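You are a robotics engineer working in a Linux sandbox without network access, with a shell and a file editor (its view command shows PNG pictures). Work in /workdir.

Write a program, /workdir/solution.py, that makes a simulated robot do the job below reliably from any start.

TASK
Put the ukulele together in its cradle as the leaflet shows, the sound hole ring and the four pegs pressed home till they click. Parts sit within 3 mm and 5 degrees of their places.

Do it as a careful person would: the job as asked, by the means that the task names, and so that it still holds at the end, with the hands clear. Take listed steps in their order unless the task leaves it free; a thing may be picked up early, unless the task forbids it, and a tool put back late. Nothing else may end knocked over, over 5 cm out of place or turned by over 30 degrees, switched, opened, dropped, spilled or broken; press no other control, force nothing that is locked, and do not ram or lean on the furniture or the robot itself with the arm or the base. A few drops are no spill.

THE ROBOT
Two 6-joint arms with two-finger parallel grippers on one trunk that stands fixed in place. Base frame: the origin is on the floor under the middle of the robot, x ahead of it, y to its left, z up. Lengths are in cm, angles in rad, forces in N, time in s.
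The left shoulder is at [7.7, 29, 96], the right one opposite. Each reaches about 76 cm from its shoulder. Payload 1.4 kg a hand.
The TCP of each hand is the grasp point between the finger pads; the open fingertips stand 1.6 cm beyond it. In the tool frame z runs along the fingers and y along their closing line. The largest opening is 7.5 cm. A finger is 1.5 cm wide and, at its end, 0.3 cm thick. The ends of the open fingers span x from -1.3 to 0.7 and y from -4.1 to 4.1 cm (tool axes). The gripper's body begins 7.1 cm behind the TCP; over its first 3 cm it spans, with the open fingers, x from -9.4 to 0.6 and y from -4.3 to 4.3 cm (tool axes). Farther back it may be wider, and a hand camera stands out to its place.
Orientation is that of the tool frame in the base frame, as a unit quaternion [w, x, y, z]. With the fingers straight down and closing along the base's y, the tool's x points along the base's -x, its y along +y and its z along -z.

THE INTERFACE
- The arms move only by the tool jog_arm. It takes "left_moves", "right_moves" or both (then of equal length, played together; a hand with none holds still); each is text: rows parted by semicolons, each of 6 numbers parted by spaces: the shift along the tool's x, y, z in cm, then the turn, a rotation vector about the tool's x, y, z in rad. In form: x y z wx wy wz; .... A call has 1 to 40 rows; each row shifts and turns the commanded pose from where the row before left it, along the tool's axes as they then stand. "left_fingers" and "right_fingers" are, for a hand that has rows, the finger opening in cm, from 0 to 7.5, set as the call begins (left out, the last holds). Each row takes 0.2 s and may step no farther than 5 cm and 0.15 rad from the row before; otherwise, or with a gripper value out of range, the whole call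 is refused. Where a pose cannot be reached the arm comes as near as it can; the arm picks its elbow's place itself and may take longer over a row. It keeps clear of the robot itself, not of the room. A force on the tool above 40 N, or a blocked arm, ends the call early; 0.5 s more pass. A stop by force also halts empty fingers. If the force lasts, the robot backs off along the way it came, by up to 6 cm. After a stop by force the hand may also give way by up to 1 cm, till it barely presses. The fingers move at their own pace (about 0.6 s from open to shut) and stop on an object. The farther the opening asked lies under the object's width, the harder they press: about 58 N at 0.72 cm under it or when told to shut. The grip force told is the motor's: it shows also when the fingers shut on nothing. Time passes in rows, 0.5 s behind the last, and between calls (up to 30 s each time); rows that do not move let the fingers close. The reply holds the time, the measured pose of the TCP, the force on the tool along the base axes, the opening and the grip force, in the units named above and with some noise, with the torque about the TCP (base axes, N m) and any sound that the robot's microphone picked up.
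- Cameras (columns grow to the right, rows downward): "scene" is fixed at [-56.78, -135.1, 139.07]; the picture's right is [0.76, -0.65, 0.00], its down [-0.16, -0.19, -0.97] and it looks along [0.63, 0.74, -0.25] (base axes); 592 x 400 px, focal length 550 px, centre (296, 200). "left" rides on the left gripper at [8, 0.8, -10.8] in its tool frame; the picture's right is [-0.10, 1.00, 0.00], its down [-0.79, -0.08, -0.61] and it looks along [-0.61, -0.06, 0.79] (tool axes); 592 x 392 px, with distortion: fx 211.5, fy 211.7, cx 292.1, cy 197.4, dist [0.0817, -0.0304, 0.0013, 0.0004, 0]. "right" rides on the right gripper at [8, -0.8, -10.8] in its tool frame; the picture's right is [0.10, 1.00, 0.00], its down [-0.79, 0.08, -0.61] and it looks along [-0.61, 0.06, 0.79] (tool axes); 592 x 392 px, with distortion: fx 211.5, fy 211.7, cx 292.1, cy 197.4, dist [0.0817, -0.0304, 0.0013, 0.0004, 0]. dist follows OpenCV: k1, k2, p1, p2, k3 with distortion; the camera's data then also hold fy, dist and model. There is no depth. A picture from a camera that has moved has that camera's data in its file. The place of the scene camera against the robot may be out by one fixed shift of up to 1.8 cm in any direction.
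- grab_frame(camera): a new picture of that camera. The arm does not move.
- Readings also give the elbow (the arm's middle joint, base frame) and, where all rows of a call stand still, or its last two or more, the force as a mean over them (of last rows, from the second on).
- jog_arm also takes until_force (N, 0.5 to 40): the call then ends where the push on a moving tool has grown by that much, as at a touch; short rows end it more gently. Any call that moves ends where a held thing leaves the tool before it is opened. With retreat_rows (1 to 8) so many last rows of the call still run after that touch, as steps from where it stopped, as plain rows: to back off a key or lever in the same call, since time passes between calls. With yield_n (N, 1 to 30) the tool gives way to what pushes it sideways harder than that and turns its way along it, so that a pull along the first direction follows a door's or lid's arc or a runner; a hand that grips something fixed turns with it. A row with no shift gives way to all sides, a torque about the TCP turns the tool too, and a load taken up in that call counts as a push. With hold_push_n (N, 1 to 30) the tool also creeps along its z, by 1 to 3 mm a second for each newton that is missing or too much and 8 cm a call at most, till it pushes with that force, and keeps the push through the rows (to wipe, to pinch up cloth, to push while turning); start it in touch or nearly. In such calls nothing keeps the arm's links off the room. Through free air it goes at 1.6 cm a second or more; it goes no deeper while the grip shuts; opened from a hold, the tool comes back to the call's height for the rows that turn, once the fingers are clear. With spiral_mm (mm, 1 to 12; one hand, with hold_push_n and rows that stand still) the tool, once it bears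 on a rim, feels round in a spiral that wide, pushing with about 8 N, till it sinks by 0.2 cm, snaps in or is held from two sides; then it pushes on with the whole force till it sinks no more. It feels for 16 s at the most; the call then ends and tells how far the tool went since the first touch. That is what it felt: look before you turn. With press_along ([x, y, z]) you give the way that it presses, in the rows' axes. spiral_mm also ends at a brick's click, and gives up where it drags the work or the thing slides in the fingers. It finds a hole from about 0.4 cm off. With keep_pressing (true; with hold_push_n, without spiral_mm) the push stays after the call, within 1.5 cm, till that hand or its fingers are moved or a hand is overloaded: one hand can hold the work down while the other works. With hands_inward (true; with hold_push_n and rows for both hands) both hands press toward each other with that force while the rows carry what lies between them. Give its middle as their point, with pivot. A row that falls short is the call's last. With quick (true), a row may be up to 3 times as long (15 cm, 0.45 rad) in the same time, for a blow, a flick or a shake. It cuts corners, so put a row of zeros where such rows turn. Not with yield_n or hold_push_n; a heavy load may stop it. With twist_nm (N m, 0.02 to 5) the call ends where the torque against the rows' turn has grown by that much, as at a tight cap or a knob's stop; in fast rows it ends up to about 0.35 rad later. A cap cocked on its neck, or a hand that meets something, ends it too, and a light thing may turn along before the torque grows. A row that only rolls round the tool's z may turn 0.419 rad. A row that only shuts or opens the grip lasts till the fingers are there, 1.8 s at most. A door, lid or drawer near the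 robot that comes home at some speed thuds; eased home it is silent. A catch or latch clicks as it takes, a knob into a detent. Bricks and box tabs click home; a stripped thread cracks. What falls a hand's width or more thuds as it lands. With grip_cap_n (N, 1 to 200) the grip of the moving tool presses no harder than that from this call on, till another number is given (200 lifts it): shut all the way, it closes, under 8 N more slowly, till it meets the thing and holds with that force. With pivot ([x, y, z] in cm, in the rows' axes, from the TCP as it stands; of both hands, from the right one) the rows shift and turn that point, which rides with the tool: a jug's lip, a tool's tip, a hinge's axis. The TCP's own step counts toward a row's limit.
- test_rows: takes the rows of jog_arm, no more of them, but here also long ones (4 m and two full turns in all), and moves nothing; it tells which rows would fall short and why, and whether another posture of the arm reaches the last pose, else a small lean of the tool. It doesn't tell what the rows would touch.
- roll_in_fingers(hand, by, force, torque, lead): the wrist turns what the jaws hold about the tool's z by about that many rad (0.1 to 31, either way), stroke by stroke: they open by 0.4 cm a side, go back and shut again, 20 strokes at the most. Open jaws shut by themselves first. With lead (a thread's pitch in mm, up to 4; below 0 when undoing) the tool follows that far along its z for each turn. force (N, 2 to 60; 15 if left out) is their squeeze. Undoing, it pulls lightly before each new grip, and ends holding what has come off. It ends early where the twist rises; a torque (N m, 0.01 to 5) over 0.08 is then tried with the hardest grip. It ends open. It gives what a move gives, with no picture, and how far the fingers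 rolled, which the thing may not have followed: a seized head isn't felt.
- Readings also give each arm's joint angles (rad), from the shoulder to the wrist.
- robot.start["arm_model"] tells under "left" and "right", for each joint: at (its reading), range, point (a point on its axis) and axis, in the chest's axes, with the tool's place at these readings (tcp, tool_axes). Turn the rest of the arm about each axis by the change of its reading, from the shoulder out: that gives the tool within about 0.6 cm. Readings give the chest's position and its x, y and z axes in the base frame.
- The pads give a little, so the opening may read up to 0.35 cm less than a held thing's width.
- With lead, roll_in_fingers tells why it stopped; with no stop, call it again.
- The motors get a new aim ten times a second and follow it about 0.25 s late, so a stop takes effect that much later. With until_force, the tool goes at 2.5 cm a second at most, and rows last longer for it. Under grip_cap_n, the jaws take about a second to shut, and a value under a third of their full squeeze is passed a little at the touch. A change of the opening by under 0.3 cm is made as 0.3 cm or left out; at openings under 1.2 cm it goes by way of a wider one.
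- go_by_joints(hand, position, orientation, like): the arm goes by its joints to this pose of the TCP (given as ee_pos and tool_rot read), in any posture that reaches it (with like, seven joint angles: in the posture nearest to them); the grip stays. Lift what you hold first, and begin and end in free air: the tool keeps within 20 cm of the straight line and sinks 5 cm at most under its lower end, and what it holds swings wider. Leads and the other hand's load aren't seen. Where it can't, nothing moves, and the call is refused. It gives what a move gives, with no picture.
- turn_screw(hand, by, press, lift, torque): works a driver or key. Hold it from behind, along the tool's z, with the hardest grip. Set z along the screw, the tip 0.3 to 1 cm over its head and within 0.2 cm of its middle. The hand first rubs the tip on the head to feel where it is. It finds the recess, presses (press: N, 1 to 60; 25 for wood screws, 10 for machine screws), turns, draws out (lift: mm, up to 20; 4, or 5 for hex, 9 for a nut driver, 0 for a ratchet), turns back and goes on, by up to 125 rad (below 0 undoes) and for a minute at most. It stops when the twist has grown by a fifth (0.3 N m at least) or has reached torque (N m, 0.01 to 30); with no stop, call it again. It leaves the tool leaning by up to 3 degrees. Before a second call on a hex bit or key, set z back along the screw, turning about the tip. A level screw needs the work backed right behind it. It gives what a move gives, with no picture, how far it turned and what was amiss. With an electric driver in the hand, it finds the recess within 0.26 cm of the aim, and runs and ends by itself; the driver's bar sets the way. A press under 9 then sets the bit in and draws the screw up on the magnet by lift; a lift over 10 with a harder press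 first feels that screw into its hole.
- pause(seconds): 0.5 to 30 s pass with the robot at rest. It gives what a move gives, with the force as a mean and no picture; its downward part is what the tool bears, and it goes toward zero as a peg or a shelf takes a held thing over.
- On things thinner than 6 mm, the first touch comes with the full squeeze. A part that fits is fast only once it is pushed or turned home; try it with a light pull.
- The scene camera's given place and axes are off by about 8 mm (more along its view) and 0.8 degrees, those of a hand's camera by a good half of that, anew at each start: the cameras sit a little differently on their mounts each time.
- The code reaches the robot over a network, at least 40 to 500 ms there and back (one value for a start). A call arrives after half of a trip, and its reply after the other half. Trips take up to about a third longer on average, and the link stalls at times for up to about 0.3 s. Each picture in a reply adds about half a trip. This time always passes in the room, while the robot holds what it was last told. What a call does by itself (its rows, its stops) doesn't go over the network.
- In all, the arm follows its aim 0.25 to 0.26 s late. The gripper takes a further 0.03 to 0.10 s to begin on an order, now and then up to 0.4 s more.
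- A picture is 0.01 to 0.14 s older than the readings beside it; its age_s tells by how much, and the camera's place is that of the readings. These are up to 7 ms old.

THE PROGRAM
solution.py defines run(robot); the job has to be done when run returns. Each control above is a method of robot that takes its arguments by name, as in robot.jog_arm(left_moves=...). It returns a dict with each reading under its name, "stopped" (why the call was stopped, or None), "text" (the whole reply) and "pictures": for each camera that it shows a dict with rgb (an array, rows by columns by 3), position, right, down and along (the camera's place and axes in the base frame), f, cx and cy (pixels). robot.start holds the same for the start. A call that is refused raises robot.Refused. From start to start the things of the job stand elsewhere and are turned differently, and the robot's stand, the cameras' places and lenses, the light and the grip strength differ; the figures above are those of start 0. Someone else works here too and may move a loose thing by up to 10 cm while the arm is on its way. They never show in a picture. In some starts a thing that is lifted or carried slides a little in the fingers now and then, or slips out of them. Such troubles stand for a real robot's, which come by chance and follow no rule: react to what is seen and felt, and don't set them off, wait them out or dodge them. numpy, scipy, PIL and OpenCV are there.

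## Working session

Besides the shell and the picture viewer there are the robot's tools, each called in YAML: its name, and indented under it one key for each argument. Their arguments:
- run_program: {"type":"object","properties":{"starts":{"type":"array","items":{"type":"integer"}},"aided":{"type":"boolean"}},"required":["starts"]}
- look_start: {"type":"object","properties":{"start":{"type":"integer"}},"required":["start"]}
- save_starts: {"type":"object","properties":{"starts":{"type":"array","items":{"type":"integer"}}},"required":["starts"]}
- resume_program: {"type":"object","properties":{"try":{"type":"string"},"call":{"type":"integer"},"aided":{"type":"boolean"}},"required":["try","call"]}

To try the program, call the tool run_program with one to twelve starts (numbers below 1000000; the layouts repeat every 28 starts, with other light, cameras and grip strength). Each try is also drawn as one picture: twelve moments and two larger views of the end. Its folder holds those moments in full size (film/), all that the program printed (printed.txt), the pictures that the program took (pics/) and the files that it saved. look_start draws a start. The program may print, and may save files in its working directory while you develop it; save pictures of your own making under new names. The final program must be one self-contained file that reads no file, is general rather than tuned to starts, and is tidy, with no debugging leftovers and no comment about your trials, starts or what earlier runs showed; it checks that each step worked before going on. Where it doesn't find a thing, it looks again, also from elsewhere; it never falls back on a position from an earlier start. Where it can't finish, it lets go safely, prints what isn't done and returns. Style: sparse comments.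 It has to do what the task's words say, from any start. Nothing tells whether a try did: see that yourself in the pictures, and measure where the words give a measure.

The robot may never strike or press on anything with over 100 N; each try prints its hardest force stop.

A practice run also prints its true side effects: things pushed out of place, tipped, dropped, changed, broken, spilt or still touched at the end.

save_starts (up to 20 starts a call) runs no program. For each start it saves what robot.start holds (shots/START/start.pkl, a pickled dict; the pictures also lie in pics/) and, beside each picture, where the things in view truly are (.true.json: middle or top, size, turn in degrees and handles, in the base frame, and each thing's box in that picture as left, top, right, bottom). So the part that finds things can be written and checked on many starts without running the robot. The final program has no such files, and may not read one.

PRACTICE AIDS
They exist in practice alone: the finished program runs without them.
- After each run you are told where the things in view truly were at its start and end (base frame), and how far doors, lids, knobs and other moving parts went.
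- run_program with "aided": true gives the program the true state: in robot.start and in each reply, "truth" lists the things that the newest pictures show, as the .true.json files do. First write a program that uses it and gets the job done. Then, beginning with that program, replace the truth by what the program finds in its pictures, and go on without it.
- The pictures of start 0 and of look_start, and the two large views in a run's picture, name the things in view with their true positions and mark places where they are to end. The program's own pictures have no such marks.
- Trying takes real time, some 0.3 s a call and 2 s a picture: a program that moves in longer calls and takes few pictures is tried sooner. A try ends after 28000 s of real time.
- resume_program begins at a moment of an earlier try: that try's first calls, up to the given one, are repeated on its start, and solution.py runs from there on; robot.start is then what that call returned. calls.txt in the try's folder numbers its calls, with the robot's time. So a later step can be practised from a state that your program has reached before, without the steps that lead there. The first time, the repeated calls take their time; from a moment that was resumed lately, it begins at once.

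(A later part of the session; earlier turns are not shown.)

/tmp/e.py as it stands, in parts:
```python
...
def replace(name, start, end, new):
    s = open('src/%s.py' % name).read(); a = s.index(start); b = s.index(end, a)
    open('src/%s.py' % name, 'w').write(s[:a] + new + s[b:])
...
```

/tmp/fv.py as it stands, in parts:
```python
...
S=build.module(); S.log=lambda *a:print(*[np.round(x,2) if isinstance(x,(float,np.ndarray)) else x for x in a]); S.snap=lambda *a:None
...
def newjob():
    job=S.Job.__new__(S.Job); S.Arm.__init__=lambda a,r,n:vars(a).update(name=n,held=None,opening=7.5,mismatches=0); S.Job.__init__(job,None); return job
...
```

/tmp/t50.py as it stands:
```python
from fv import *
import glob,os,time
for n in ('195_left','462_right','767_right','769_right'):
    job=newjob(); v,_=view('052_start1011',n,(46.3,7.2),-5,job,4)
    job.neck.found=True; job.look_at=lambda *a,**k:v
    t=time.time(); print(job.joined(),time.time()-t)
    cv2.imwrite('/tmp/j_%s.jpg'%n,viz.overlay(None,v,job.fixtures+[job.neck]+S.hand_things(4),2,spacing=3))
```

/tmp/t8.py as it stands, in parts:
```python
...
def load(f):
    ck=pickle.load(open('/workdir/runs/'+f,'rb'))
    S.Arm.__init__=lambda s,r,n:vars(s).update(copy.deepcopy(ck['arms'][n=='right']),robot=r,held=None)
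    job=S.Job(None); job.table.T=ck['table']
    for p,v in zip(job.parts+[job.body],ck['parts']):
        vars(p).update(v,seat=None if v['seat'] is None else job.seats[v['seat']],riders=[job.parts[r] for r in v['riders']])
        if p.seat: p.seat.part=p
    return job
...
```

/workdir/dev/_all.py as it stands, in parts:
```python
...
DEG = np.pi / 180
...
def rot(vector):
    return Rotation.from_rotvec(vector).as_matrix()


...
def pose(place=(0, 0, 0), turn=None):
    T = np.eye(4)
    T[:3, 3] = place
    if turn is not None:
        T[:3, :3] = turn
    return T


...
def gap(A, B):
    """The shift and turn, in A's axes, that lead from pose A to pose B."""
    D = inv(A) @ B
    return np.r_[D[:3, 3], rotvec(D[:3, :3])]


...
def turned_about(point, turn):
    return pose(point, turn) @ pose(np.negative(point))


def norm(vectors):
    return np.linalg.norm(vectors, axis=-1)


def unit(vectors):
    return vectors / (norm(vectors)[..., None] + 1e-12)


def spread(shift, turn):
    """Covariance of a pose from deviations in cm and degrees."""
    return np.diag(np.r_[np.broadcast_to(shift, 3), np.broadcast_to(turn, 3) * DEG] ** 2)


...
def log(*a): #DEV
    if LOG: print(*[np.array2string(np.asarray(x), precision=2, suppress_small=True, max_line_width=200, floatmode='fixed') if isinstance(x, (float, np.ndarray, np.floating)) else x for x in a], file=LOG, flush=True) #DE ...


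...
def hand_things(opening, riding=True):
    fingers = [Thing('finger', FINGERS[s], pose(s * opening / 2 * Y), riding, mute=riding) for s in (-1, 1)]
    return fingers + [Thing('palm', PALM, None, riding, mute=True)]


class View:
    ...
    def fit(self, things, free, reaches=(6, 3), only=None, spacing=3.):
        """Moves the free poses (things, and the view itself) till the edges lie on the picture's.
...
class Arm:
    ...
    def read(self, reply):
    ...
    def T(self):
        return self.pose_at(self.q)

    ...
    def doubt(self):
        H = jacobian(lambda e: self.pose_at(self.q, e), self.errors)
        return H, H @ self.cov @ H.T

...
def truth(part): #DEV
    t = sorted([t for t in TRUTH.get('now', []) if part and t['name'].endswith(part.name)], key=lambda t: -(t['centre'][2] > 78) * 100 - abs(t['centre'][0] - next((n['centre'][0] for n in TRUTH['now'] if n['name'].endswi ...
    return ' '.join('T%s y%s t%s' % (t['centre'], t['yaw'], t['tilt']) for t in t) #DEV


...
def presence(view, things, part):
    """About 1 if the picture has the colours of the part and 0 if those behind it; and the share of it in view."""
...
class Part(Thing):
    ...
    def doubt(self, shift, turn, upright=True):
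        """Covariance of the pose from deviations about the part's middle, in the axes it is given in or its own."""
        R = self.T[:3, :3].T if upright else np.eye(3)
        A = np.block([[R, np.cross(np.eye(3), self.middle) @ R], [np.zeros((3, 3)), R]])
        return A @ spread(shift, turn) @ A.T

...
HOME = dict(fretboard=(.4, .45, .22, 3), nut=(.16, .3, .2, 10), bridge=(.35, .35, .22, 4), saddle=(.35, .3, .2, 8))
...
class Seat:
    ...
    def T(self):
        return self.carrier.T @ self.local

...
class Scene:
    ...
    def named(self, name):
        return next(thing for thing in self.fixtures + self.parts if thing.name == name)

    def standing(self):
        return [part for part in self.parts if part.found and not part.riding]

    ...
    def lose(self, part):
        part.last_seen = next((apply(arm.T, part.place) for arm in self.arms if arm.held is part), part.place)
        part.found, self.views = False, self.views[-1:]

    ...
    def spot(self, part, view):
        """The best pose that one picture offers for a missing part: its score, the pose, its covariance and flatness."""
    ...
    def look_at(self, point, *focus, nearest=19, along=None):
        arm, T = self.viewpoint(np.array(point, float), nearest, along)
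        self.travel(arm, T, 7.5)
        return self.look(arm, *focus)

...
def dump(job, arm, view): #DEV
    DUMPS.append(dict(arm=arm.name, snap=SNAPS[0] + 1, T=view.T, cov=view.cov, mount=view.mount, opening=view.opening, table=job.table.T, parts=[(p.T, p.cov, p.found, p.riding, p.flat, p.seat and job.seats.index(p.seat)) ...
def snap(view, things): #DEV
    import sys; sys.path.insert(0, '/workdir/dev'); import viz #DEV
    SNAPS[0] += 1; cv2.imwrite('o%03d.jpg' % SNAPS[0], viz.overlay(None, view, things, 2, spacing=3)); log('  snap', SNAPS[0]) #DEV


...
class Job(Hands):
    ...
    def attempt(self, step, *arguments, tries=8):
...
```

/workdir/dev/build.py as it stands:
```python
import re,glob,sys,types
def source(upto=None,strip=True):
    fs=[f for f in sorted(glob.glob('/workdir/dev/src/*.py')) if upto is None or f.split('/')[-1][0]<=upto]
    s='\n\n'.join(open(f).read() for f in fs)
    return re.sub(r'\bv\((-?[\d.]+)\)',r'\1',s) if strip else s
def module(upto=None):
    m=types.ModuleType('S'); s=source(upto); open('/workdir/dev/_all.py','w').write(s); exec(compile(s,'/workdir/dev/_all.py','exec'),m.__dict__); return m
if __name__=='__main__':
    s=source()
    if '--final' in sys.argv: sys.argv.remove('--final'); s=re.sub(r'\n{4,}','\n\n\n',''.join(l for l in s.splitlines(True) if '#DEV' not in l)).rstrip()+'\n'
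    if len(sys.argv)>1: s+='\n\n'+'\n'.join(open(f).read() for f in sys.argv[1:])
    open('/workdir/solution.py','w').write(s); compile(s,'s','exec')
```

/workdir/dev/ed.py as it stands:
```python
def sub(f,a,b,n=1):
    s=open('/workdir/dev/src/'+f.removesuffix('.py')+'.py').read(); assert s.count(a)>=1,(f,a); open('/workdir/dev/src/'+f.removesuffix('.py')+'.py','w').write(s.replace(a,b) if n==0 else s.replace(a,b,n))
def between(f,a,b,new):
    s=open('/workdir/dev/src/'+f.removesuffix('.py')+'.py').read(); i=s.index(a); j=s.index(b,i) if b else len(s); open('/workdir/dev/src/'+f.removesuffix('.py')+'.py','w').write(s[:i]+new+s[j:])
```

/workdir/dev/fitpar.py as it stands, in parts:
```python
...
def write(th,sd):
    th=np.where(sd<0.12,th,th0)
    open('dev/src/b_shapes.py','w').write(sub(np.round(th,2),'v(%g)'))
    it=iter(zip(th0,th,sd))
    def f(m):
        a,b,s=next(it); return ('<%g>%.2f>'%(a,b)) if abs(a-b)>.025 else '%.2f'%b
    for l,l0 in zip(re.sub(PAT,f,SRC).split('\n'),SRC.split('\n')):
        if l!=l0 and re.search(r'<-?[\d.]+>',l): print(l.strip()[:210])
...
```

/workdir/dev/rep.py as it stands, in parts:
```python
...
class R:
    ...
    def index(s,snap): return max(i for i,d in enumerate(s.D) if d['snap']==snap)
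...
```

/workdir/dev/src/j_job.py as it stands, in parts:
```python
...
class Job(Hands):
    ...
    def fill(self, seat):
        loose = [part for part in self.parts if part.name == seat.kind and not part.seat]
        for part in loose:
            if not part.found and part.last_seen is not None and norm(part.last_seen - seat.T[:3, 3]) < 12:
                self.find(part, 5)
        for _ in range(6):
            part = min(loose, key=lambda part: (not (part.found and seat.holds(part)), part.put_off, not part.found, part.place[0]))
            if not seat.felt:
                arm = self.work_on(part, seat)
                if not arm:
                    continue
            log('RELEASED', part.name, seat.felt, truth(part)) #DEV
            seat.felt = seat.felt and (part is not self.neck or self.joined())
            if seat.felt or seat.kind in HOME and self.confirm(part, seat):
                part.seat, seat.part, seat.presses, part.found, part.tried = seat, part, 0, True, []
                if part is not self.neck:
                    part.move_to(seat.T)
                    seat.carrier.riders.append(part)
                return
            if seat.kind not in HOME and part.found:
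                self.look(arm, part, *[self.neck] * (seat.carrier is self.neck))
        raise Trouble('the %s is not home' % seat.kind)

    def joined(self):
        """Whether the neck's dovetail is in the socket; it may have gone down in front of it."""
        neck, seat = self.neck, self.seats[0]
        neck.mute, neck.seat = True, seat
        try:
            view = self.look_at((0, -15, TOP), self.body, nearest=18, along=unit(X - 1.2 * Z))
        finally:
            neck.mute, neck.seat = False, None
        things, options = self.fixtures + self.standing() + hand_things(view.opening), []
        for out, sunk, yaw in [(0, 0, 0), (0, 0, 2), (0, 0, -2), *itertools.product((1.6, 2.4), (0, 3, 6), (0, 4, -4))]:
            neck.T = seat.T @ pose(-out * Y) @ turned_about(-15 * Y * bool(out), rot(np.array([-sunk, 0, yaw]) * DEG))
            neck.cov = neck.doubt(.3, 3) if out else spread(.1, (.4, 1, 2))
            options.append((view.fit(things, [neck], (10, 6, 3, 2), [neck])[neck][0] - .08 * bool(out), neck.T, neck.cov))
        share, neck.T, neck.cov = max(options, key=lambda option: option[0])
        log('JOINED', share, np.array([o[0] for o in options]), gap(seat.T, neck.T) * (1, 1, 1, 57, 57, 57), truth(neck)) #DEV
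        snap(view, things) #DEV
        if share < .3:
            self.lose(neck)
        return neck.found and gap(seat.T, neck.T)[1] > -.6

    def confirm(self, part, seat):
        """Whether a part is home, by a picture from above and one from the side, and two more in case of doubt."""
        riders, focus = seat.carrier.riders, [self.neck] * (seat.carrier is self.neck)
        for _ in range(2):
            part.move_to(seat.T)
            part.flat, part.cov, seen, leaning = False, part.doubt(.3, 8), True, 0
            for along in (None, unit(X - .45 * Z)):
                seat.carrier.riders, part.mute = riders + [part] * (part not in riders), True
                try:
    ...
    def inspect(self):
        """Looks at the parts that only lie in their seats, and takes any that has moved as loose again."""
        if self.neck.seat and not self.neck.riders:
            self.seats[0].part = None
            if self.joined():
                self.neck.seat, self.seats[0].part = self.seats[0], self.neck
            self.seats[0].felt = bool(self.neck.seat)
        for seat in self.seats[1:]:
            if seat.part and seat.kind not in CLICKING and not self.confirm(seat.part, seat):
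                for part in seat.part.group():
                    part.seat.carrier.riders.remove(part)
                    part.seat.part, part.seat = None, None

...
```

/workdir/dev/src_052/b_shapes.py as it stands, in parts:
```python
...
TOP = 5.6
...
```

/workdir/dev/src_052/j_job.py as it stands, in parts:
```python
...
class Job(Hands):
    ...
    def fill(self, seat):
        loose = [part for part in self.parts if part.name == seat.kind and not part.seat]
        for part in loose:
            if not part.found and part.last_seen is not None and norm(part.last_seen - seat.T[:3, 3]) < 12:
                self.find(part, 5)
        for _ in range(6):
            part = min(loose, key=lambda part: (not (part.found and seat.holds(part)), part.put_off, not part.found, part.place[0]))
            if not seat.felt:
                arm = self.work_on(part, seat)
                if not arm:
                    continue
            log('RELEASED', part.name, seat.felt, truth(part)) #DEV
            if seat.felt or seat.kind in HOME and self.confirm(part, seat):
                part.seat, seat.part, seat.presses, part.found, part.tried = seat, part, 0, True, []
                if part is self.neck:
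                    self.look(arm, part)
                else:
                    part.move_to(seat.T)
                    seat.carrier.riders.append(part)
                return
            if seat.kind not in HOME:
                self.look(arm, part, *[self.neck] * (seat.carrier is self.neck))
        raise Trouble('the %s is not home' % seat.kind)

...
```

```bash
cd /workdir/dev; export PYTHONPATH=.:/tmp:$PYTHONPATH; cat > /tmp/e5.py <<'E'
from ed import sub
import re
s=open('src/j_job.py').read()
a=s.index('    def joined(self):'); b=s.index('    def confirm(self, part, seat):')
s=s[:a]+'''    def joined(self):
        """Whether the neck's dovetail is in the socket; it may have gone down in front of it."""
        neck, seat, seated = self.neck, self.seats[0], self.neck.seat
        for along in (unit(-Y - 2 * Z), unit(X - Z), None):
            neck.mute, neck.seat = True, seat
            try:
                view = self.look_at((0, -15, TOP), self.body, nearest=18, along=along)
            finally:
                neck.mute, neck.seat = False, seated
            things, best = self.fixtures + self.standing() + hand_things(view.opening), (-1,)
            for out, sunk, yaw in [(0, 0, 0), (0, 0, 2), (0, 0, -2), *itertools.product((1.6, 2.4), (0, 3, 6), (0, 4, -4))]:
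                if out and best[0] > .6:
                    break
                neck.T = seat.T @ pose(-out * Y) @ turned_about(-15 * Y * bool(out), rot(np.array([-sunk, 0, yaw]) * DEG))
                neck.cov = neck.doubt(.3, 3) if out else spread(.1, (.4, 1, 2))
                share = view.fit(things, [neck], (10, 6, 3, 2), [neck])[neck][0] - .1 * bool(out)
                best = max(best, (share, neck.T, neck.cov), key=lambda option: option[0])
            share, neck.T, neck.cov = best
            log('JOINED', share, gap(seat.T, neck.T) * (1, 1, 1, 57, 57, 57), truth(neck)) #DEV
            snap(view, things) #DEV
            if share > .5:
                return gap(seat.T, neck.T)[1] > -.6
        self.lose(neck)
        return False

'''+s[b:]
open('src/j_job.py','w').write(s)
sub('j_job','''            seat.felt = seat.felt and (part is not self.neck or self.joined())
''','''            if seat.felt and part is self.neck and not self.joined():
                seat.felt = False
                continue
''')
sub('j_job','''            if seat.kind not in HOME and part.found:
''','''            if seat.kind not in HOME:
''')
sub('j_job','''        if self.neck.seat and not self.neck.riders:
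            self.seats[0].part = None
            if self.joined():
                self.neck.seat, self.seats[0].part = self.seats[0], self.neck
            self.seats[0].felt = bool(self.neck.seat)
''','''        if self.neck.seat and not self.neck.riders and not self.joined():
            self.neck.seat, self.seats[0].part, self.seats[0].felt = None, None, False
''')
E
python /tmp/e5.py; python /tmp/t50.py
cat > /tmp/t52.py <<'E'
from fv import *
import glob,os,time,sys
job=newjob(); job.table.T=S.pose((17.3,3.6,0),S.rot(6.5*S.DEG*S.Z))
for k,n in ((0,'neck'),(1,'fretboard'),(3,'ring'),(4,'bridge')):
    p=job.named(n); p.found=True; p.T=job.seats[k].T; p.cov=S.spread(.1,.1)
if os.path.exists('/tmp/v1026.pkl'): Ts=pickle.load(open('/tmp/v1026.pkl','rb'))
else: Ts={}
names=['1115_left','1117_left','1121_left','1152_left','1186_left','1172_right','1206_right','1631_left','1633_left']; near=['1132_left','1156_left','1167_left','1201_left','1211_left','1643_left','1645_left']
for n in names:
    if n not in Ts: Ts[n]=view('052_start1026',n,(45.4,6.2),-6.5,job)[1]
pickle.dump(Ts,open('/tmp/v1026.pkl','wb'))
sad=job.named('saddle'); crops=[]
for n in names+near:
    v,_=view('052_start1026',n,(45.4,6.2),-6.5,job,fix=Ts.get(n,Ts['1152_left']))
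    known=job.fixtures+job.standing()+S.hand_things(7.5)
    r=job.spot(sad,v)
    out=[n,round(float(r[0]),2)]
    if r[0]>0:
        sad.T=r[1]; sad.cov=sad.doubt(.1,1); out+=[sad.place,sad.T[2,2].round(1),np.array(v.fit(known+[sad],[sad],(3,2),[sad],2)[sad]),np.array(S.presence(v,known+[sad],sad))]
    print(*out)
E
python /tmp/t52.py; grep -n "COLOURS" src/b_shapes.py; sed -n 1,12p src/b_shapes.py
```

```text
195_left agree 0.61 [ 0.14 -0.92  0.32  0.01 -0.62 -0.44]
JOINED 0.68 [ 0.4  -1.76 -1.19 -5.57 -3.33 -0.29] 
False 0.08638334274291992
462_right agree 0.61 [ 1.9   0.84 -0.11 -3.75  2.4  -0.51]
JOINED 0.43 [ 0.77 -1.99 -1.03 -4.06 -0.09 -2.94] 
JOINED 0.43 [ 0.77 -1.99 -1.03 -4.06 -0.09 -2.94] 
JOINED 0.43 [ 0.77 -1.99 -1.03 -4.06 -0.09 -2.94] 
False 1.1107587814331055
767_right agree 0.66 [ 1.84  1.27 -0.05 -3.41  2.2  -0.51]
JOINED 0.66 [ 1.24 -1.85 -1.15 -4.36 -3.04 -4.87] 
False 0.16575264930725098
769_right agree 0.26 [ 3.19  2.3  -0.32  5.61  9.9  -4.98]
JOINED 0.07 [ 0.   -0.01 -0.    0.   -0.02 -2.46] 
JOINED 0.07 [ 0.   -0.01 -0.    0.   -0.02 -2.46] 
JOINED 0.07 [ 0.   -0.01 -0.    0.   -0.02 -2.46] 
False 1.2552919387817383
1115_left agree 0.66 [-0.4  -1.12 -0.16 -0.42 -2.87 -2.19]
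1117_left agree 0.55 [-0.56 -1.37 -0.27 -0.87 -2.53 -1.6 ]
1121_left agree 0.76 [ 0.59 -0.53 -0.27  0.63 -1.61 -1.68]
1152_left agree 0.46 [-0.63 -1.64  0.11  0.33 -2.75 -1.9 ]
1186_left agree 0.56 [-0.43 -1.72  0.11  0.62 -1.66 -2.13]
1172_right agree 0.58 [-1.17 -0.36 -0.45 -0.32 -1.49  2.18]
1206_right agree 0.62 [-0.47 -0.81 -0.39  0.23 -2.35  2.35]
1631_left agree 0.47 [-0.88 -1.32  0.19  0.46 -2.57 -1.37]
1633_left agree 0.76 [ 0.57 -0.85 -0.33  0.4  -1.96 -1.61]
1115_left 0.0
1117_left 0.27 [30.92 21.8  -0.76] -0.0 [ 0.79 25.8 ] [0.35 1.  ]
1121_left 0.63 [27.81 20.75 -0.35] 1.0 [ 0.57 30.  ] [0.77 1.  ]
1152_left 0.12 [  9.21 -19.69  -0.03] 0.0 [ 0.59 18.6 ] [0.22 0.87]
1186_left 0.04 [ 28.24 -50.94  -0.35] 1.0 [ 0.35 21.4 ] [0.15 1.  ]
1172_right 0.38 [28.22 20.81 -0.76] 0.0 [ 0.66 38.  ] [0.54 1.  ]
1206_right 0.48 [ 9.03 -7.01  0.04] 0.0 [ 0.45 37.4 ] [0.63 0.99]
1631_left 0.02 [  8.29 -26.52   0.15] -0.0 [ 0.31 29.4 ] [0.06 1.  ]
1633_left 0.69 [28.08 20.83 -0.35] 1.0 [ 0.64 27.6 ] [0.77 1.  ]
1132_left 0.7 [28.69 19.04 -0.35] 1.0 [ 0.7 53.8] [0.8 1. ]
1156_left 0.51 [28.74 18.98 -0.35] 1.0 [ 0.47 52.4 ] [0.76 1.  ]
1167_left 0.59 [28.92 19.3  -0.35] 1.0 [ 0.6 57.2] [0.71 1.  ]
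1201_left 0.46 [28.42 19.07 -0.35] 1.0 [ 0.43 37.  ] [1.05 1.  ]
1211_left 0.51 [29.43 19.22 -0.35] 1.0 [ 0.51 47.4 ] [0.86 1.  ]
1643_left 0.48 [27.89 19.4  -0.32] 1.0 [ 0.63 51.4 ] [0.64 1.  ]
1645_left 0.67 [29.69 19.66 -0.35] 1.0 [ 0.7 50.8] [0.69 1.  ]
4:COLOURS = np.array([(77, 100, 118), (163, 93, 52), (76, 52, 42), (195, 190, 175), (38, 38, 40),
# ---------------------------------------------------------------- shapes

FELT, WOOD, ROSE, BONE, BLACK, MAPLE, CREAM, TABLE, BRASS, HAND, DARK, ROOM = range(12)
COLOURS = np.array([(77, 100, 118), (163, 93, 52), (76, 52, 42), (195, 190, 175), (38, 38, 40),
                    (157, 127, 82), (186, 166, 131), (134, 103, 77), (155, 140, 52), (58, 56, 53),
                    (36, 16, 5), (150, 140, 115)], float)


def area_vector(loop):
    return np.cross(loop, np.roll(loop, -1, -2)).sum(-2) / 2
```

```bash
cd /workdir/dev; export PYTHONPATH=.:/tmp:$PYTHONPATH; cat > /tmp/e6.py <<'E'
from ed import sub
sub('h_scene','''        A weak find, and a thin part outside its holder, count only if a second picture shows the same.
''','''        A weak find, and a thin part outside its holder, count only if a second picture shows the same.
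        After a whole round, a fainter one will do.
''')
sub('h_scene','''            again = suspect is not None and middle is not None and norm(middle - suspect) < 1.5
''','''            least, within = (.6, 1.5) if k < 14 else (.47, 2.5)
            again = suspect is not None and middle is not None and norm(middle - suspect) < within
''')
sub('h_scene','if score > .6 and again or','if score > least and again or')
E
python /tmp/e6.py; cat run_a.py
```

```text
_run=run; _Job=Job
def run(robot):
    import traceback,pickle,os,time
    global checkpoint,Job
    class Count:
        n=0; start=robot.start; Refused=robot.Refused; pics=0; k=0
        def __getattr__(s,k):
            def f(**a):
                if os.path.exists('STOP'): raise Stop
                Count.n+=1; Count.pics+=k=='grab_frame'; r=getattr(robot,k)(**a)
                if r.get('truth'): TRUTH['now']=r['truth']['things'] if isinstance(r['truth'],dict) else r['truth']
                return r
            return f
    t0=time.time(); cfg=eval(open('/workdir/dev/cfg.txt').read()); cfg={**cfg.get('all',{}),**cfg.get(int(os.getcwd().split('start')[-1]),{})}
    TRUTH['also']=cfg.get('also',('body',)); SKIP[:]=cfg.get('skip',())
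    class Stop(Exception): pass
    global log
    log0=log
    def log(*a):
        log0(*a); Count.tr=getattr(Count,'tr',0)+(a[0]=='TROUBLE')
        if Count.tr>cfg.get('troubles',99) and a[0]=='TROUBLE': raise Stop
    def checkpoint(job):
        Count.k+=1; P=job.parts+[job.body]
        pickle.dump(dict(n=Count.n,k=Count.k,table=job.table.T,hauls=job.hauls,clicked=[s.felt for s in job.seats],arms=[{a:v for a,v in vars(x).items() if a not in('robot','held','partner')} for x in job.arms],
            parts=[dict({a:v for a,v in vars(p).items() if a not in('shape','seat','riders','tried')},seat=p.seat and job.seats.index(p.seat),riders=[job.parts.index(r) for r in p.riders]) for p in P]),open('ck%d.pkl'%Count.k,'wb'))
        done=sum(bool(s.part) for s in job.seats)
        log('CHECKPOINT',Count.k,'done',done,'call',Count.n,'pics',Count.pics,'t',int(time.time()-t0))
        pickle.dump(DUMPS,open('dumps.pkl','wb'))
        if done>=cfg.get('stop',99) or Count.k>=cfg.get('stopk',99): raise Stop
    if cfg.get('ck'):
        d=pickle.load(open(cfg['ck'],'rb')); Count.n=d['n']; Count.k=d['k']-2; Arm.__init__=lambda s,r,n:vars(s).update(d['arms'][n=='right'],robot=r,held=None)
        def Job(r):
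            job=_Job(r); job.table.T=d['table']; job.hauls=d['hauls']; job.located=set(job.arms)
            for s,c in zip(job.seats,d['clicked']): s.felt=c
            for p,v in zip(job.parts+[job.body],d['parts']):
                vars(p).update(v,seat=None if v['seat'] is None else job.seats[v['seat']],riders=[job.parts[r] for r in v['riders']])
                if p.seat: p.seat.part=p
            exec(cfg.get('code',''),globals(),locals())
            return job
    try: _run(Count())
    except Stop: pass
    except Exception: print(traceback.format_exc()[-500:])
    pickle.dump(DUMPS,open('dumps.pkl','wb'))
```

```bash
cd /workdir/dev; export PYTHONPATH=.:/tmp:$PYTHONPATH; python - <<'E'
s=open('run_a.py').read()
s=s.replace("    if cfg.get('ck'):","""    if cfg.get('short'):
        def assemble(j):
            for st in (j.survey,j.bring_near,j.clear_neck_rest): j.attempt(st)
            j.attempt(j.fill,j.seats[0],tries=4); j.attempt(j.inspect)
        _Job.assemble=assemble
    if cfg.get('ck'):""")
open('run_a.py','w').write(s)
E
echo "{'all':dict(also=('body',),troubles=6,short=True)}" > cfg.txt; python build.py run_a.py
```

```text
(no output)
```

run_program:
  starts: [1025,1011,1030,1015]
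  aided: true

```text
start 1025: the program ran to its end; ended at 534 s after 319 calls; force stops 1, the hardest at 40 N; side effects: none; picture: runs/053_start1025/film.png
truly, at the start (base frame, cm): ukulele neck middle [36.8, -3.6, 76.2], turned 87.0 degrees; ukulele fretboard middle [40.0, 35.0, 76.0], turned -90.0 degrees; ebony string nut middle [54.5, 43.5, 76.2], turned -90.0 degrees; ukulele bridge middle [45.4, 7.2, 75.4], turned -101.0 degrees; sound hole ring middle [47.0, 43.5, 75.4], turned -90.0 degrees; friction peg middle [51.3, -24.9, 76.5], turned 0.0 degrees; friction peg middle [55.5, -24.9, 76.5], turned 0.0 degrees; friction peg middle [59.7, -24.9, 76.5], turned 0.0 degrees; friction peg middle [63.9, -24.9, 76.5], turned 0.0 degrees; ukulele work board middle [51.5, 9.0, 76.9], turned -90.0 degrees; ukulele body middle [58.0, 23.0, 78.0], turned -90.0 degrees; green patch plug middle [60.5, -43.6, 74.7], turned -90.0 degrees; yellow patch plug middle [60.5, -39.4, 74.7], turned -90.0 degrees; green patch plug middle [60.5, -47.8, 74.7], turned -90.0 degrees; yellow patch plug middle [60.5, -35.2, 74.7], turned -90.0 degrees
truly, at the end (base frame, cm): ukulele neck middle [48.7, -4.2, 78.7], turned -95.0 degrees; ukulele fretboard middle [34.5, 35.9, 76.0], turned -96.0 degrees; ukulele bridge middle [36.9, 7.7, 75.4], turned -107.0 degrees; friction peg middle [39.7, -25.0, 76.5], turned -3.0 degrees; friction peg middle [43.9, -25.4, 76.5], turned -3.0 degrees; friction peg middle [48.1, -25.8, 76.5], turned -3.0 degrees; friction peg middle [52.3, -26.2, 76.5], turned -3.0 degrees; ukulele work board middle [43.3, 8.8, 76.9], turned -96.0 degrees; ukulele body middle [51.1, 21.9, 78.0], turned -95.0 degrees; ukulele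 kit leaflet middle [83.3, 3.5, 87.3], turned -88.0 degrees
Held up at 234 s: the board is still far off
Held up at 482 s: the left arm was stopped: stopped in row 2 (left hand): the force on the tool passed its limit at 40 N (the readings are from after the stop); the commanded pose is now the measured one
Held up at 514 s: the board cannot be held
Held up at 519 s: the board cannot be held
Held up at 524 s: the board cannot be held
Held up at 528 s: the board cannot be held

start 1011: the program ran to its end; ended at 294 s after 195 calls; force stops 0; side effects: none; picture: runs/053_start1011/film.png
truly, at the start (base frame, cm): ukulele neck middle [41.5, -24.2, 77.2], turned -90.0 degrees; ukulele fretboard middle [40.0, 20.0, 76.0], turned -90.0 degrees; ebony string nut middle [54.5, 28.5, 76.2], turned -90.0 degrees; ukulele bridge middle [48.0, -24.5, 75.4], turned -168.0 degrees; bridge saddle middle [69.4, 25.5, 74.1], turned 12.0 degrees; sound hole ring middle [54.6, 35.3, 75.1], turned -153.0 degrees; friction peg middle [51.3, -40.0, 76.5], turned 0.0 degrees; friction peg middle [55.5, -40.0, 76.5], turned 0.0 degrees; friction peg middle [59.7, -40.0, 76.5], turned 0.0 degrees; friction peg middle [63.9, -40.0, 76.5], turned 0.0 degrees; blue patch plug middle [60.5, 42.4, 74.7], turned -90.0 degrees; red patch plug middle [60.5, 46.6, 74.7], turned -90.0 degrees; blue patch plug middle [60.5, 38.2, 74.7], turned -90.0 degrees; red patch plug middle [60.5, 50.8, 74.7], turned -90.0 degrees; yellow patch plug middle [60.5, -50.2, 74.7], turned -90.0 degrees; yellow patch plug middle [60.5, -54.4, 74.7], turned -90.0 degrees
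truly, at the end (base frame, cm): ukulele neck middle [44.7, -19.4, 78.7], turned -95.0 degrees; ukulele fretboard middle [30.3, 20.6, 76.0], turned -96.0 degrees; ukulele bridge middle [33.9, -24.5, 75.4], turned -173.0 degrees; friction peg middle [35.8, -40.2, 76.5], turned -4.0 degrees; friction peg middle [40.0, -40.7, 76.5], turned -4.0 degrees; friction peg middle [44.1, -41.1, 76.5], turned -5.0 degrees; friction peg middle [48.3, -41.5, 76.5], turned -4.0 degrees; ukulele work board middle [39.2, -6.5, 76.9], turned -96.0 degrees; ukulele body middle [47.1, 6.7, 78.0], turned -95.0 degrees; patch chart middle [54.9, -12.3, 55.8], turned -90.0 degrees; ukulele kit leaflet middle [83.3, -5.0, 87.3], turned -92.0 degrees
Held up at 269 s: the board cannot be held
Held up at 273 s: the board cannot be held
Held up at 277 s: the board cannot be held
Held up at 281 s: the board cannot be held
Held up at 285 s: the board cannot be held
Held up at 289 s: the board cannot be held

start 1030: the program ran to its end; ended at 521 s after 330 calls; force stops 0; side effects: none; picture: runs/053_start1030/film.png
truly, at the start (base frame, cm): ukulele neck middle [45.0, -17.0, 75.7], turned -84.0 degrees; ukulele fretboard middle [50.0, 25.0, 76.0], turned -90.0 degrees; ebony string nut middle [64.5, 33.5, 76.2], turned -90.0 degrees; ukulele bridge middle [56.3, 12.6, 75.4], turned -166.0 degrees; bridge saddle middle [76.8, 34.3, 75.4], turned 21.0 degrees; sound hole ring middle [59.4, 40.0, 75.1], turned 52.0 degrees; friction peg middle [61.3, -35.0, 76.5], turned 0.0 degrees; friction peg middle [65.5, -35.0, 76.5], turned 0.0 degrees; friction peg middle [69.7, -35.0, 76.5], turned 0.0 degrees; friction peg middle [73.9, -35.0, 76.5], turned 0.0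 degrees
truly, at the end (base frame, cm): ukulele neck middle [47.0, -14.8, 78.7], turned -97.0 degrees; ukulele fretboard middle [34.5, 25.6, 76.0], turned -98.0 degrees; friction peg middle [37.2, -35.4, 76.5], turned -6.0 degrees; friction peg middle [41.4, -36.0, 76.5], turned -6.0 degrees; friction peg middle [45.5, -36.6, 76.5], turned -5.0 degrees; friction peg middle [49.7, -37.1, 76.5], turned -6.0 degrees; ukulele work board middle [42.1, -1.8, 76.9], turned -98.0 degrees; ukulele body middle [50.5, 11.1, 78.0], turned -98.0 degrees; patch chart middle [64.9, -7.3, 55.8], turned -90.0 degrees
Held up at 491 s: the board cannot be held
Held up at 496 s: the board cannot be held
Held up at 501 s: the board cannot be held
Held up at 505 s: the board cannot be held
Held up at 510 s: the board cannot be held
Held up at 515 s: the board cannot be held

start 1015: the program ran to its end; ended at 367 s after 245 calls; force stops 0; side effects: none; picture: runs/053_start1015/film.png
truly, at the start (base frame, cm): ukulele neck middle [46.5, -14.2, 77.2], turned -90.0 degrees; ukulele fretboard middle [45.0, 30.0, 76.0], turned -90.0 degrees; ebony string nut middle [59.5, 38.5, 76.2], turned -90.0 degrees; ukulele bridge middle [59.5, -0.4, 75.4], turned 11.0 degrees; sound hole ring middle [59.4, 43.9, 75.4], turned -155.0 degrees; friction peg middle [56.3, -30.0, 76.5], turned 0.0 degrees; friction peg middle [60.5, -30.0, 76.5], turned 0.0 degrees; friction peg middle [64.7, -30.0, 76.5], turned 0.0 degrees; friction peg middle [68.9, -30.0, 76.5], turned 0.0 degrees
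truly, at the end (base frame, cm): ukulele neck middle [46.0, -9.0, 78.7], turned -95.0 degrees; ukulele fretboard middle [31.7, 30.8, 76.0], turned -96.0 degrees; ukulele bridge middle [32.6, 11.5, 75.4], turned 144.0 degrees; sound hole ring middle [47.4, 43.1, 75.4], turned -161.0 degrees; friction peg middle [37.0, -30.0, 76.5], turned -5.0 degrees; friction peg middle [41.1, -30.4, 76.5], turned -5.0 degrees; friction peg middle [45.3, -30.8, 76.5], turned -5.0 degrees; friction peg middle [49.5, -31.2, 76.5], turned -4.0 degrees; ukulele work board middle [40.5, 3.7, 76.9], turned -96.0 degrees; ukulele body middle [48.4, 17.0, 78.0], turned -95.0 degrees; patch chart middle [59.9, -2.3, 55.8], turned -90.0 degrees; ukulele kit leaflet middle [88.4, -4.0, 87.3], turned -100.0 degrees
Held up at 343 s: the board cannot be held
Held up at 347 s: the board cannot be held
Held up at 351 s: the board cannot be held
Held up at 355 s: the board cannot be held
Held up at 359 s: the board cannot be held
Held up at 362 s: the board cannot be held
```

```bash
cd /workdir; ls runs | tail -20; ls dev dev/src; grep -n "HAUL\|JOINED" runs/053_*/log.txt | head -40
```

```text
051_start54
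051_start56
051_start69
052_start1010
052_start1011
052_start1012
052_start1013
052_start1014
052_start1015
052_start1019
052_start1022
052_start1025
052_start1026
052_start1027
052_start1030
053_start1011
053_start1015
053_start1025
053_start1030
m.jpg
dev:
__pycache__
_all.py
b_shapes_0.bak
ba.py
build.py
cfg.txt
common.py
crop.py
e1.py
e2.py
ed.py
fing.py
fitfing.py
fitpar.py
kin1.py
l.sh
layouts.py
lg.sh
m.jpg
m.png
m2.png
mont.py
ortho.py
ov
pts.py
rep.py
rows.pkl
run_a.py
run_c.py
run_fing.py
run_parts.py
run_rep.py
run_survey.py
s.sh
src
src_036
src_037
src_039
src_040
src_041
src_042
src_044
src_045
src_046
src_047
src_048
src_051
src_052
src_ctx6
surv.py
sv.pkl
t1.py
t10.py
t11.py
t12.py
t13.py
t14.py
t15.py
t16.py
t17.py
t18.py
t19.py
t2.py
t20.py
t21.py
t22.py
t23.py
t24.py
t25.py
t26.py
t27.py
t28.py
t29.py
t3.py
t4.py
t5.py
t6.py
t7.py
t8.py
t9.py
tab.py
views.pkl
views2.pkl
viz.py
x1.py
xlib.py

dev/src:
a_base.py
b_shapes.py
c_vision.py
d_arm.py
e_find.py
f_parts.py
g_space.py
h_scene.py
i_hands.py
j_job.py
runs/053_start1011/log.txt:37:HAUL left -7.44 4.69 [ 4.00 20.50  0.25] 45.00
runs/053_start1011/log.txt:38:HAUL right -13.00 5.20 [  1.50 -27.00   2.60] 40.00
runs/053_start1011/log.txt:109:HAULED [10.84  2.03] 5.65 [-49.35 -10.89 -74.60] T[47.1, 6.8, 78.0] y-96.0 t0 T[47.1, 6.8, 78.0] y-96.0 t0
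runs/053_start1011/log.txt:112:HAULED [10.84  2.03] 5.65 [-42.33 -10.41 -75.09] T[47.1, 6.8, 78.0] y-96.0 t0 T[47.1, 6.8, 78.0] y-96.0 t0
runs/053_start1011/log.txt:113:HAUL spare (np.float64(-7.5), np.float64(-13.0)) 0.20
runs/053_start1011/log.txt:204:JOINED 0.75 [-0.01 -0.04 -0.07  0.10 -0.53 -0.47] T[44.7, -19.4, 78.7] y-95.0 t0 T[47.1, 6.7, 78.0] y-95.0 t0
runs/053_start1011/log.txt:210:JOINED 0.91 [ 0.01 -0.02 -0.09 -0.03 -0.45 -0.48] T[44.7, -19.4, 78.7] y-95.0 t0 T[47.1, 6.7, 78.0] y-95.0 t0
runs/053_start1011/log.txt:213:HAUL left 9.02 4.69 [ 4.00 20.50  0.25] 45.00
runs/053_start1011/log.txt:214:HAUL right 13.67 inf [ -1.50 -27.00   1.80] 10.00
runs/053_start1011/log.txt:216:HAUL left 9.02 4.69 [ 4.00 20.50  0.25] 45.00
runs/053_start1011/log.txt:217:HAUL right 13.67 inf [ -1.50 -27.00   1.80] 10.00
runs/053_start1011/log.txt:219:HAUL left 9.02 4.69 [ 4.00 20.50  0.25] 45.00
runs/053_start1011/log.txt:220:HAUL right 13.67 inf [ -1.50 -27.00   1.80] 10.00
runs/053_start1011/log.txt:222:HAUL left 9.02 4.69 [ 4.00 20.50  0.25] 45.00
runs/053_start1011/log.txt:223:HAUL right 13.67 inf [ -1.50 -27.00   1.80] 10.00
runs/053_start1011/log.txt:225:HAUL left 9.02 4.69 [ 4.00 20.50  0.25] 45.00
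runs/053_start1011/log.txt:226:HAUL right 13.67 inf [ -1.50 -27.00   1.80] 10.00
runs/053_start1011/log.txt:228:HAUL left 9.02 4.69 [ 4.00 20.50  0.25] 45.00
runs/053_start1011/log.txt:229:HAUL right 13.67 inf [ -1.50 -27.00   1.80] 10.00
runs/053_start1011/log.txt:231:HAUL left 9.02 4.69 [ 4.00 20.50  0.25] 45.00
runs/053_start1011/log.txt:232:HAUL right 13.67 inf [ -1.50 -27.00   1.80] 10.00
runs/053_start1015/log.txt:60:HAUL left -11.44 4.69 [ 4.00 20.50  0.25] 45.00
runs/053_start1015/log.txt:61:HAUL right -17.00 5.20 [  1.50 -27.00   2.60] 40.00
runs/053_start1015/log.txt:137:HAULED [14.59  2.47] 5.86 [-48.74 -21.01 -74.95] T[48.4, 17.0, 78.0] y-96.0 t0 T[48.4, 17.0, 78.0] y-96.0 t0
runs/053_start1015/log.txt:140:HAULED [14.59  2.47] 5.86 [-43.61 -20.54 -75.06] T[48.4, 17.0, 78.0] y-96.0 t0 T[48.4, 17.0, 78.0] y-96.0 t0
runs/053_start1015/log.txt:141:HAUL spare (np.float64(-11.5), np.float64(-17.0)) 0.18
runs/053_start1015/log.txt:259:JOINED 0.78 [-0.07  0.02 -0.05 -0.02 -0.46 -0.40] T[46.0, -9.0, 78.7] y-95.0 t0 T[48.4, 17.0, 78.0] y-95.0 t0
runs/053_start1015/log.txt:265:JOINED 0.78 [ 0.01  0.02 -0.03  0.04 -0.39 -0.13] T[46.0, -9.0, 78.7] y-95.0 t0 T[48.4, 17.0, 78.0] y-95.0 t0
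runs/053_start1015/log.txt:268:HAUL left 12.72 4.69 [ 4.00 20.50  0.25] 45.00
runs/053_start1015/log.txt:269:HAUL right 17.54 inf [ -1.50 -27.00   1.80] 10.00
runs/053_start1015/log.txt:271:HAUL left 12.72 4.69 [ 4.00 20.50  0.25] 45.00
runs/053_start1015/log.txt:272:HAUL right 17.54 inf [ -1.50 -27.00   1.80] 10.00
runs/053_start1015/log.txt:274:HAUL left 12.72 4.69 [ 4.00 20.50  0.25] 45.00
runs/053_start1015/log.txt:275:HAUL right 17.54 inf [ -1.50 -27.00   1.80] 10.00
runs/053_start1015/log.txt:277:HAUL left 12.72 4.69 [ 4.00 20.50  0.25] 45.00
runs/053_start1015/log.txt:278:HAUL right 17.54 inf [ -1.50 -27.00   1.80] 10.00
runs/053_start1015/log.txt:280:HAUL left 12.72 4.69 [ 4.00 20.50  0.25] 45.00
runs/053_start1015/log.txt:281:HAUL right 17.54 inf [ -1.50 -27.00   1.80] 10.00
runs/053_start1015/log.txt:283:HAUL left 12.72 4.69 [ 4.00 20.50  0.25] 45.00
runs/053_start1015/log.txt:284:HAUL right 17.54 inf [ -1.50 -27.00   1.80] 10.00
```

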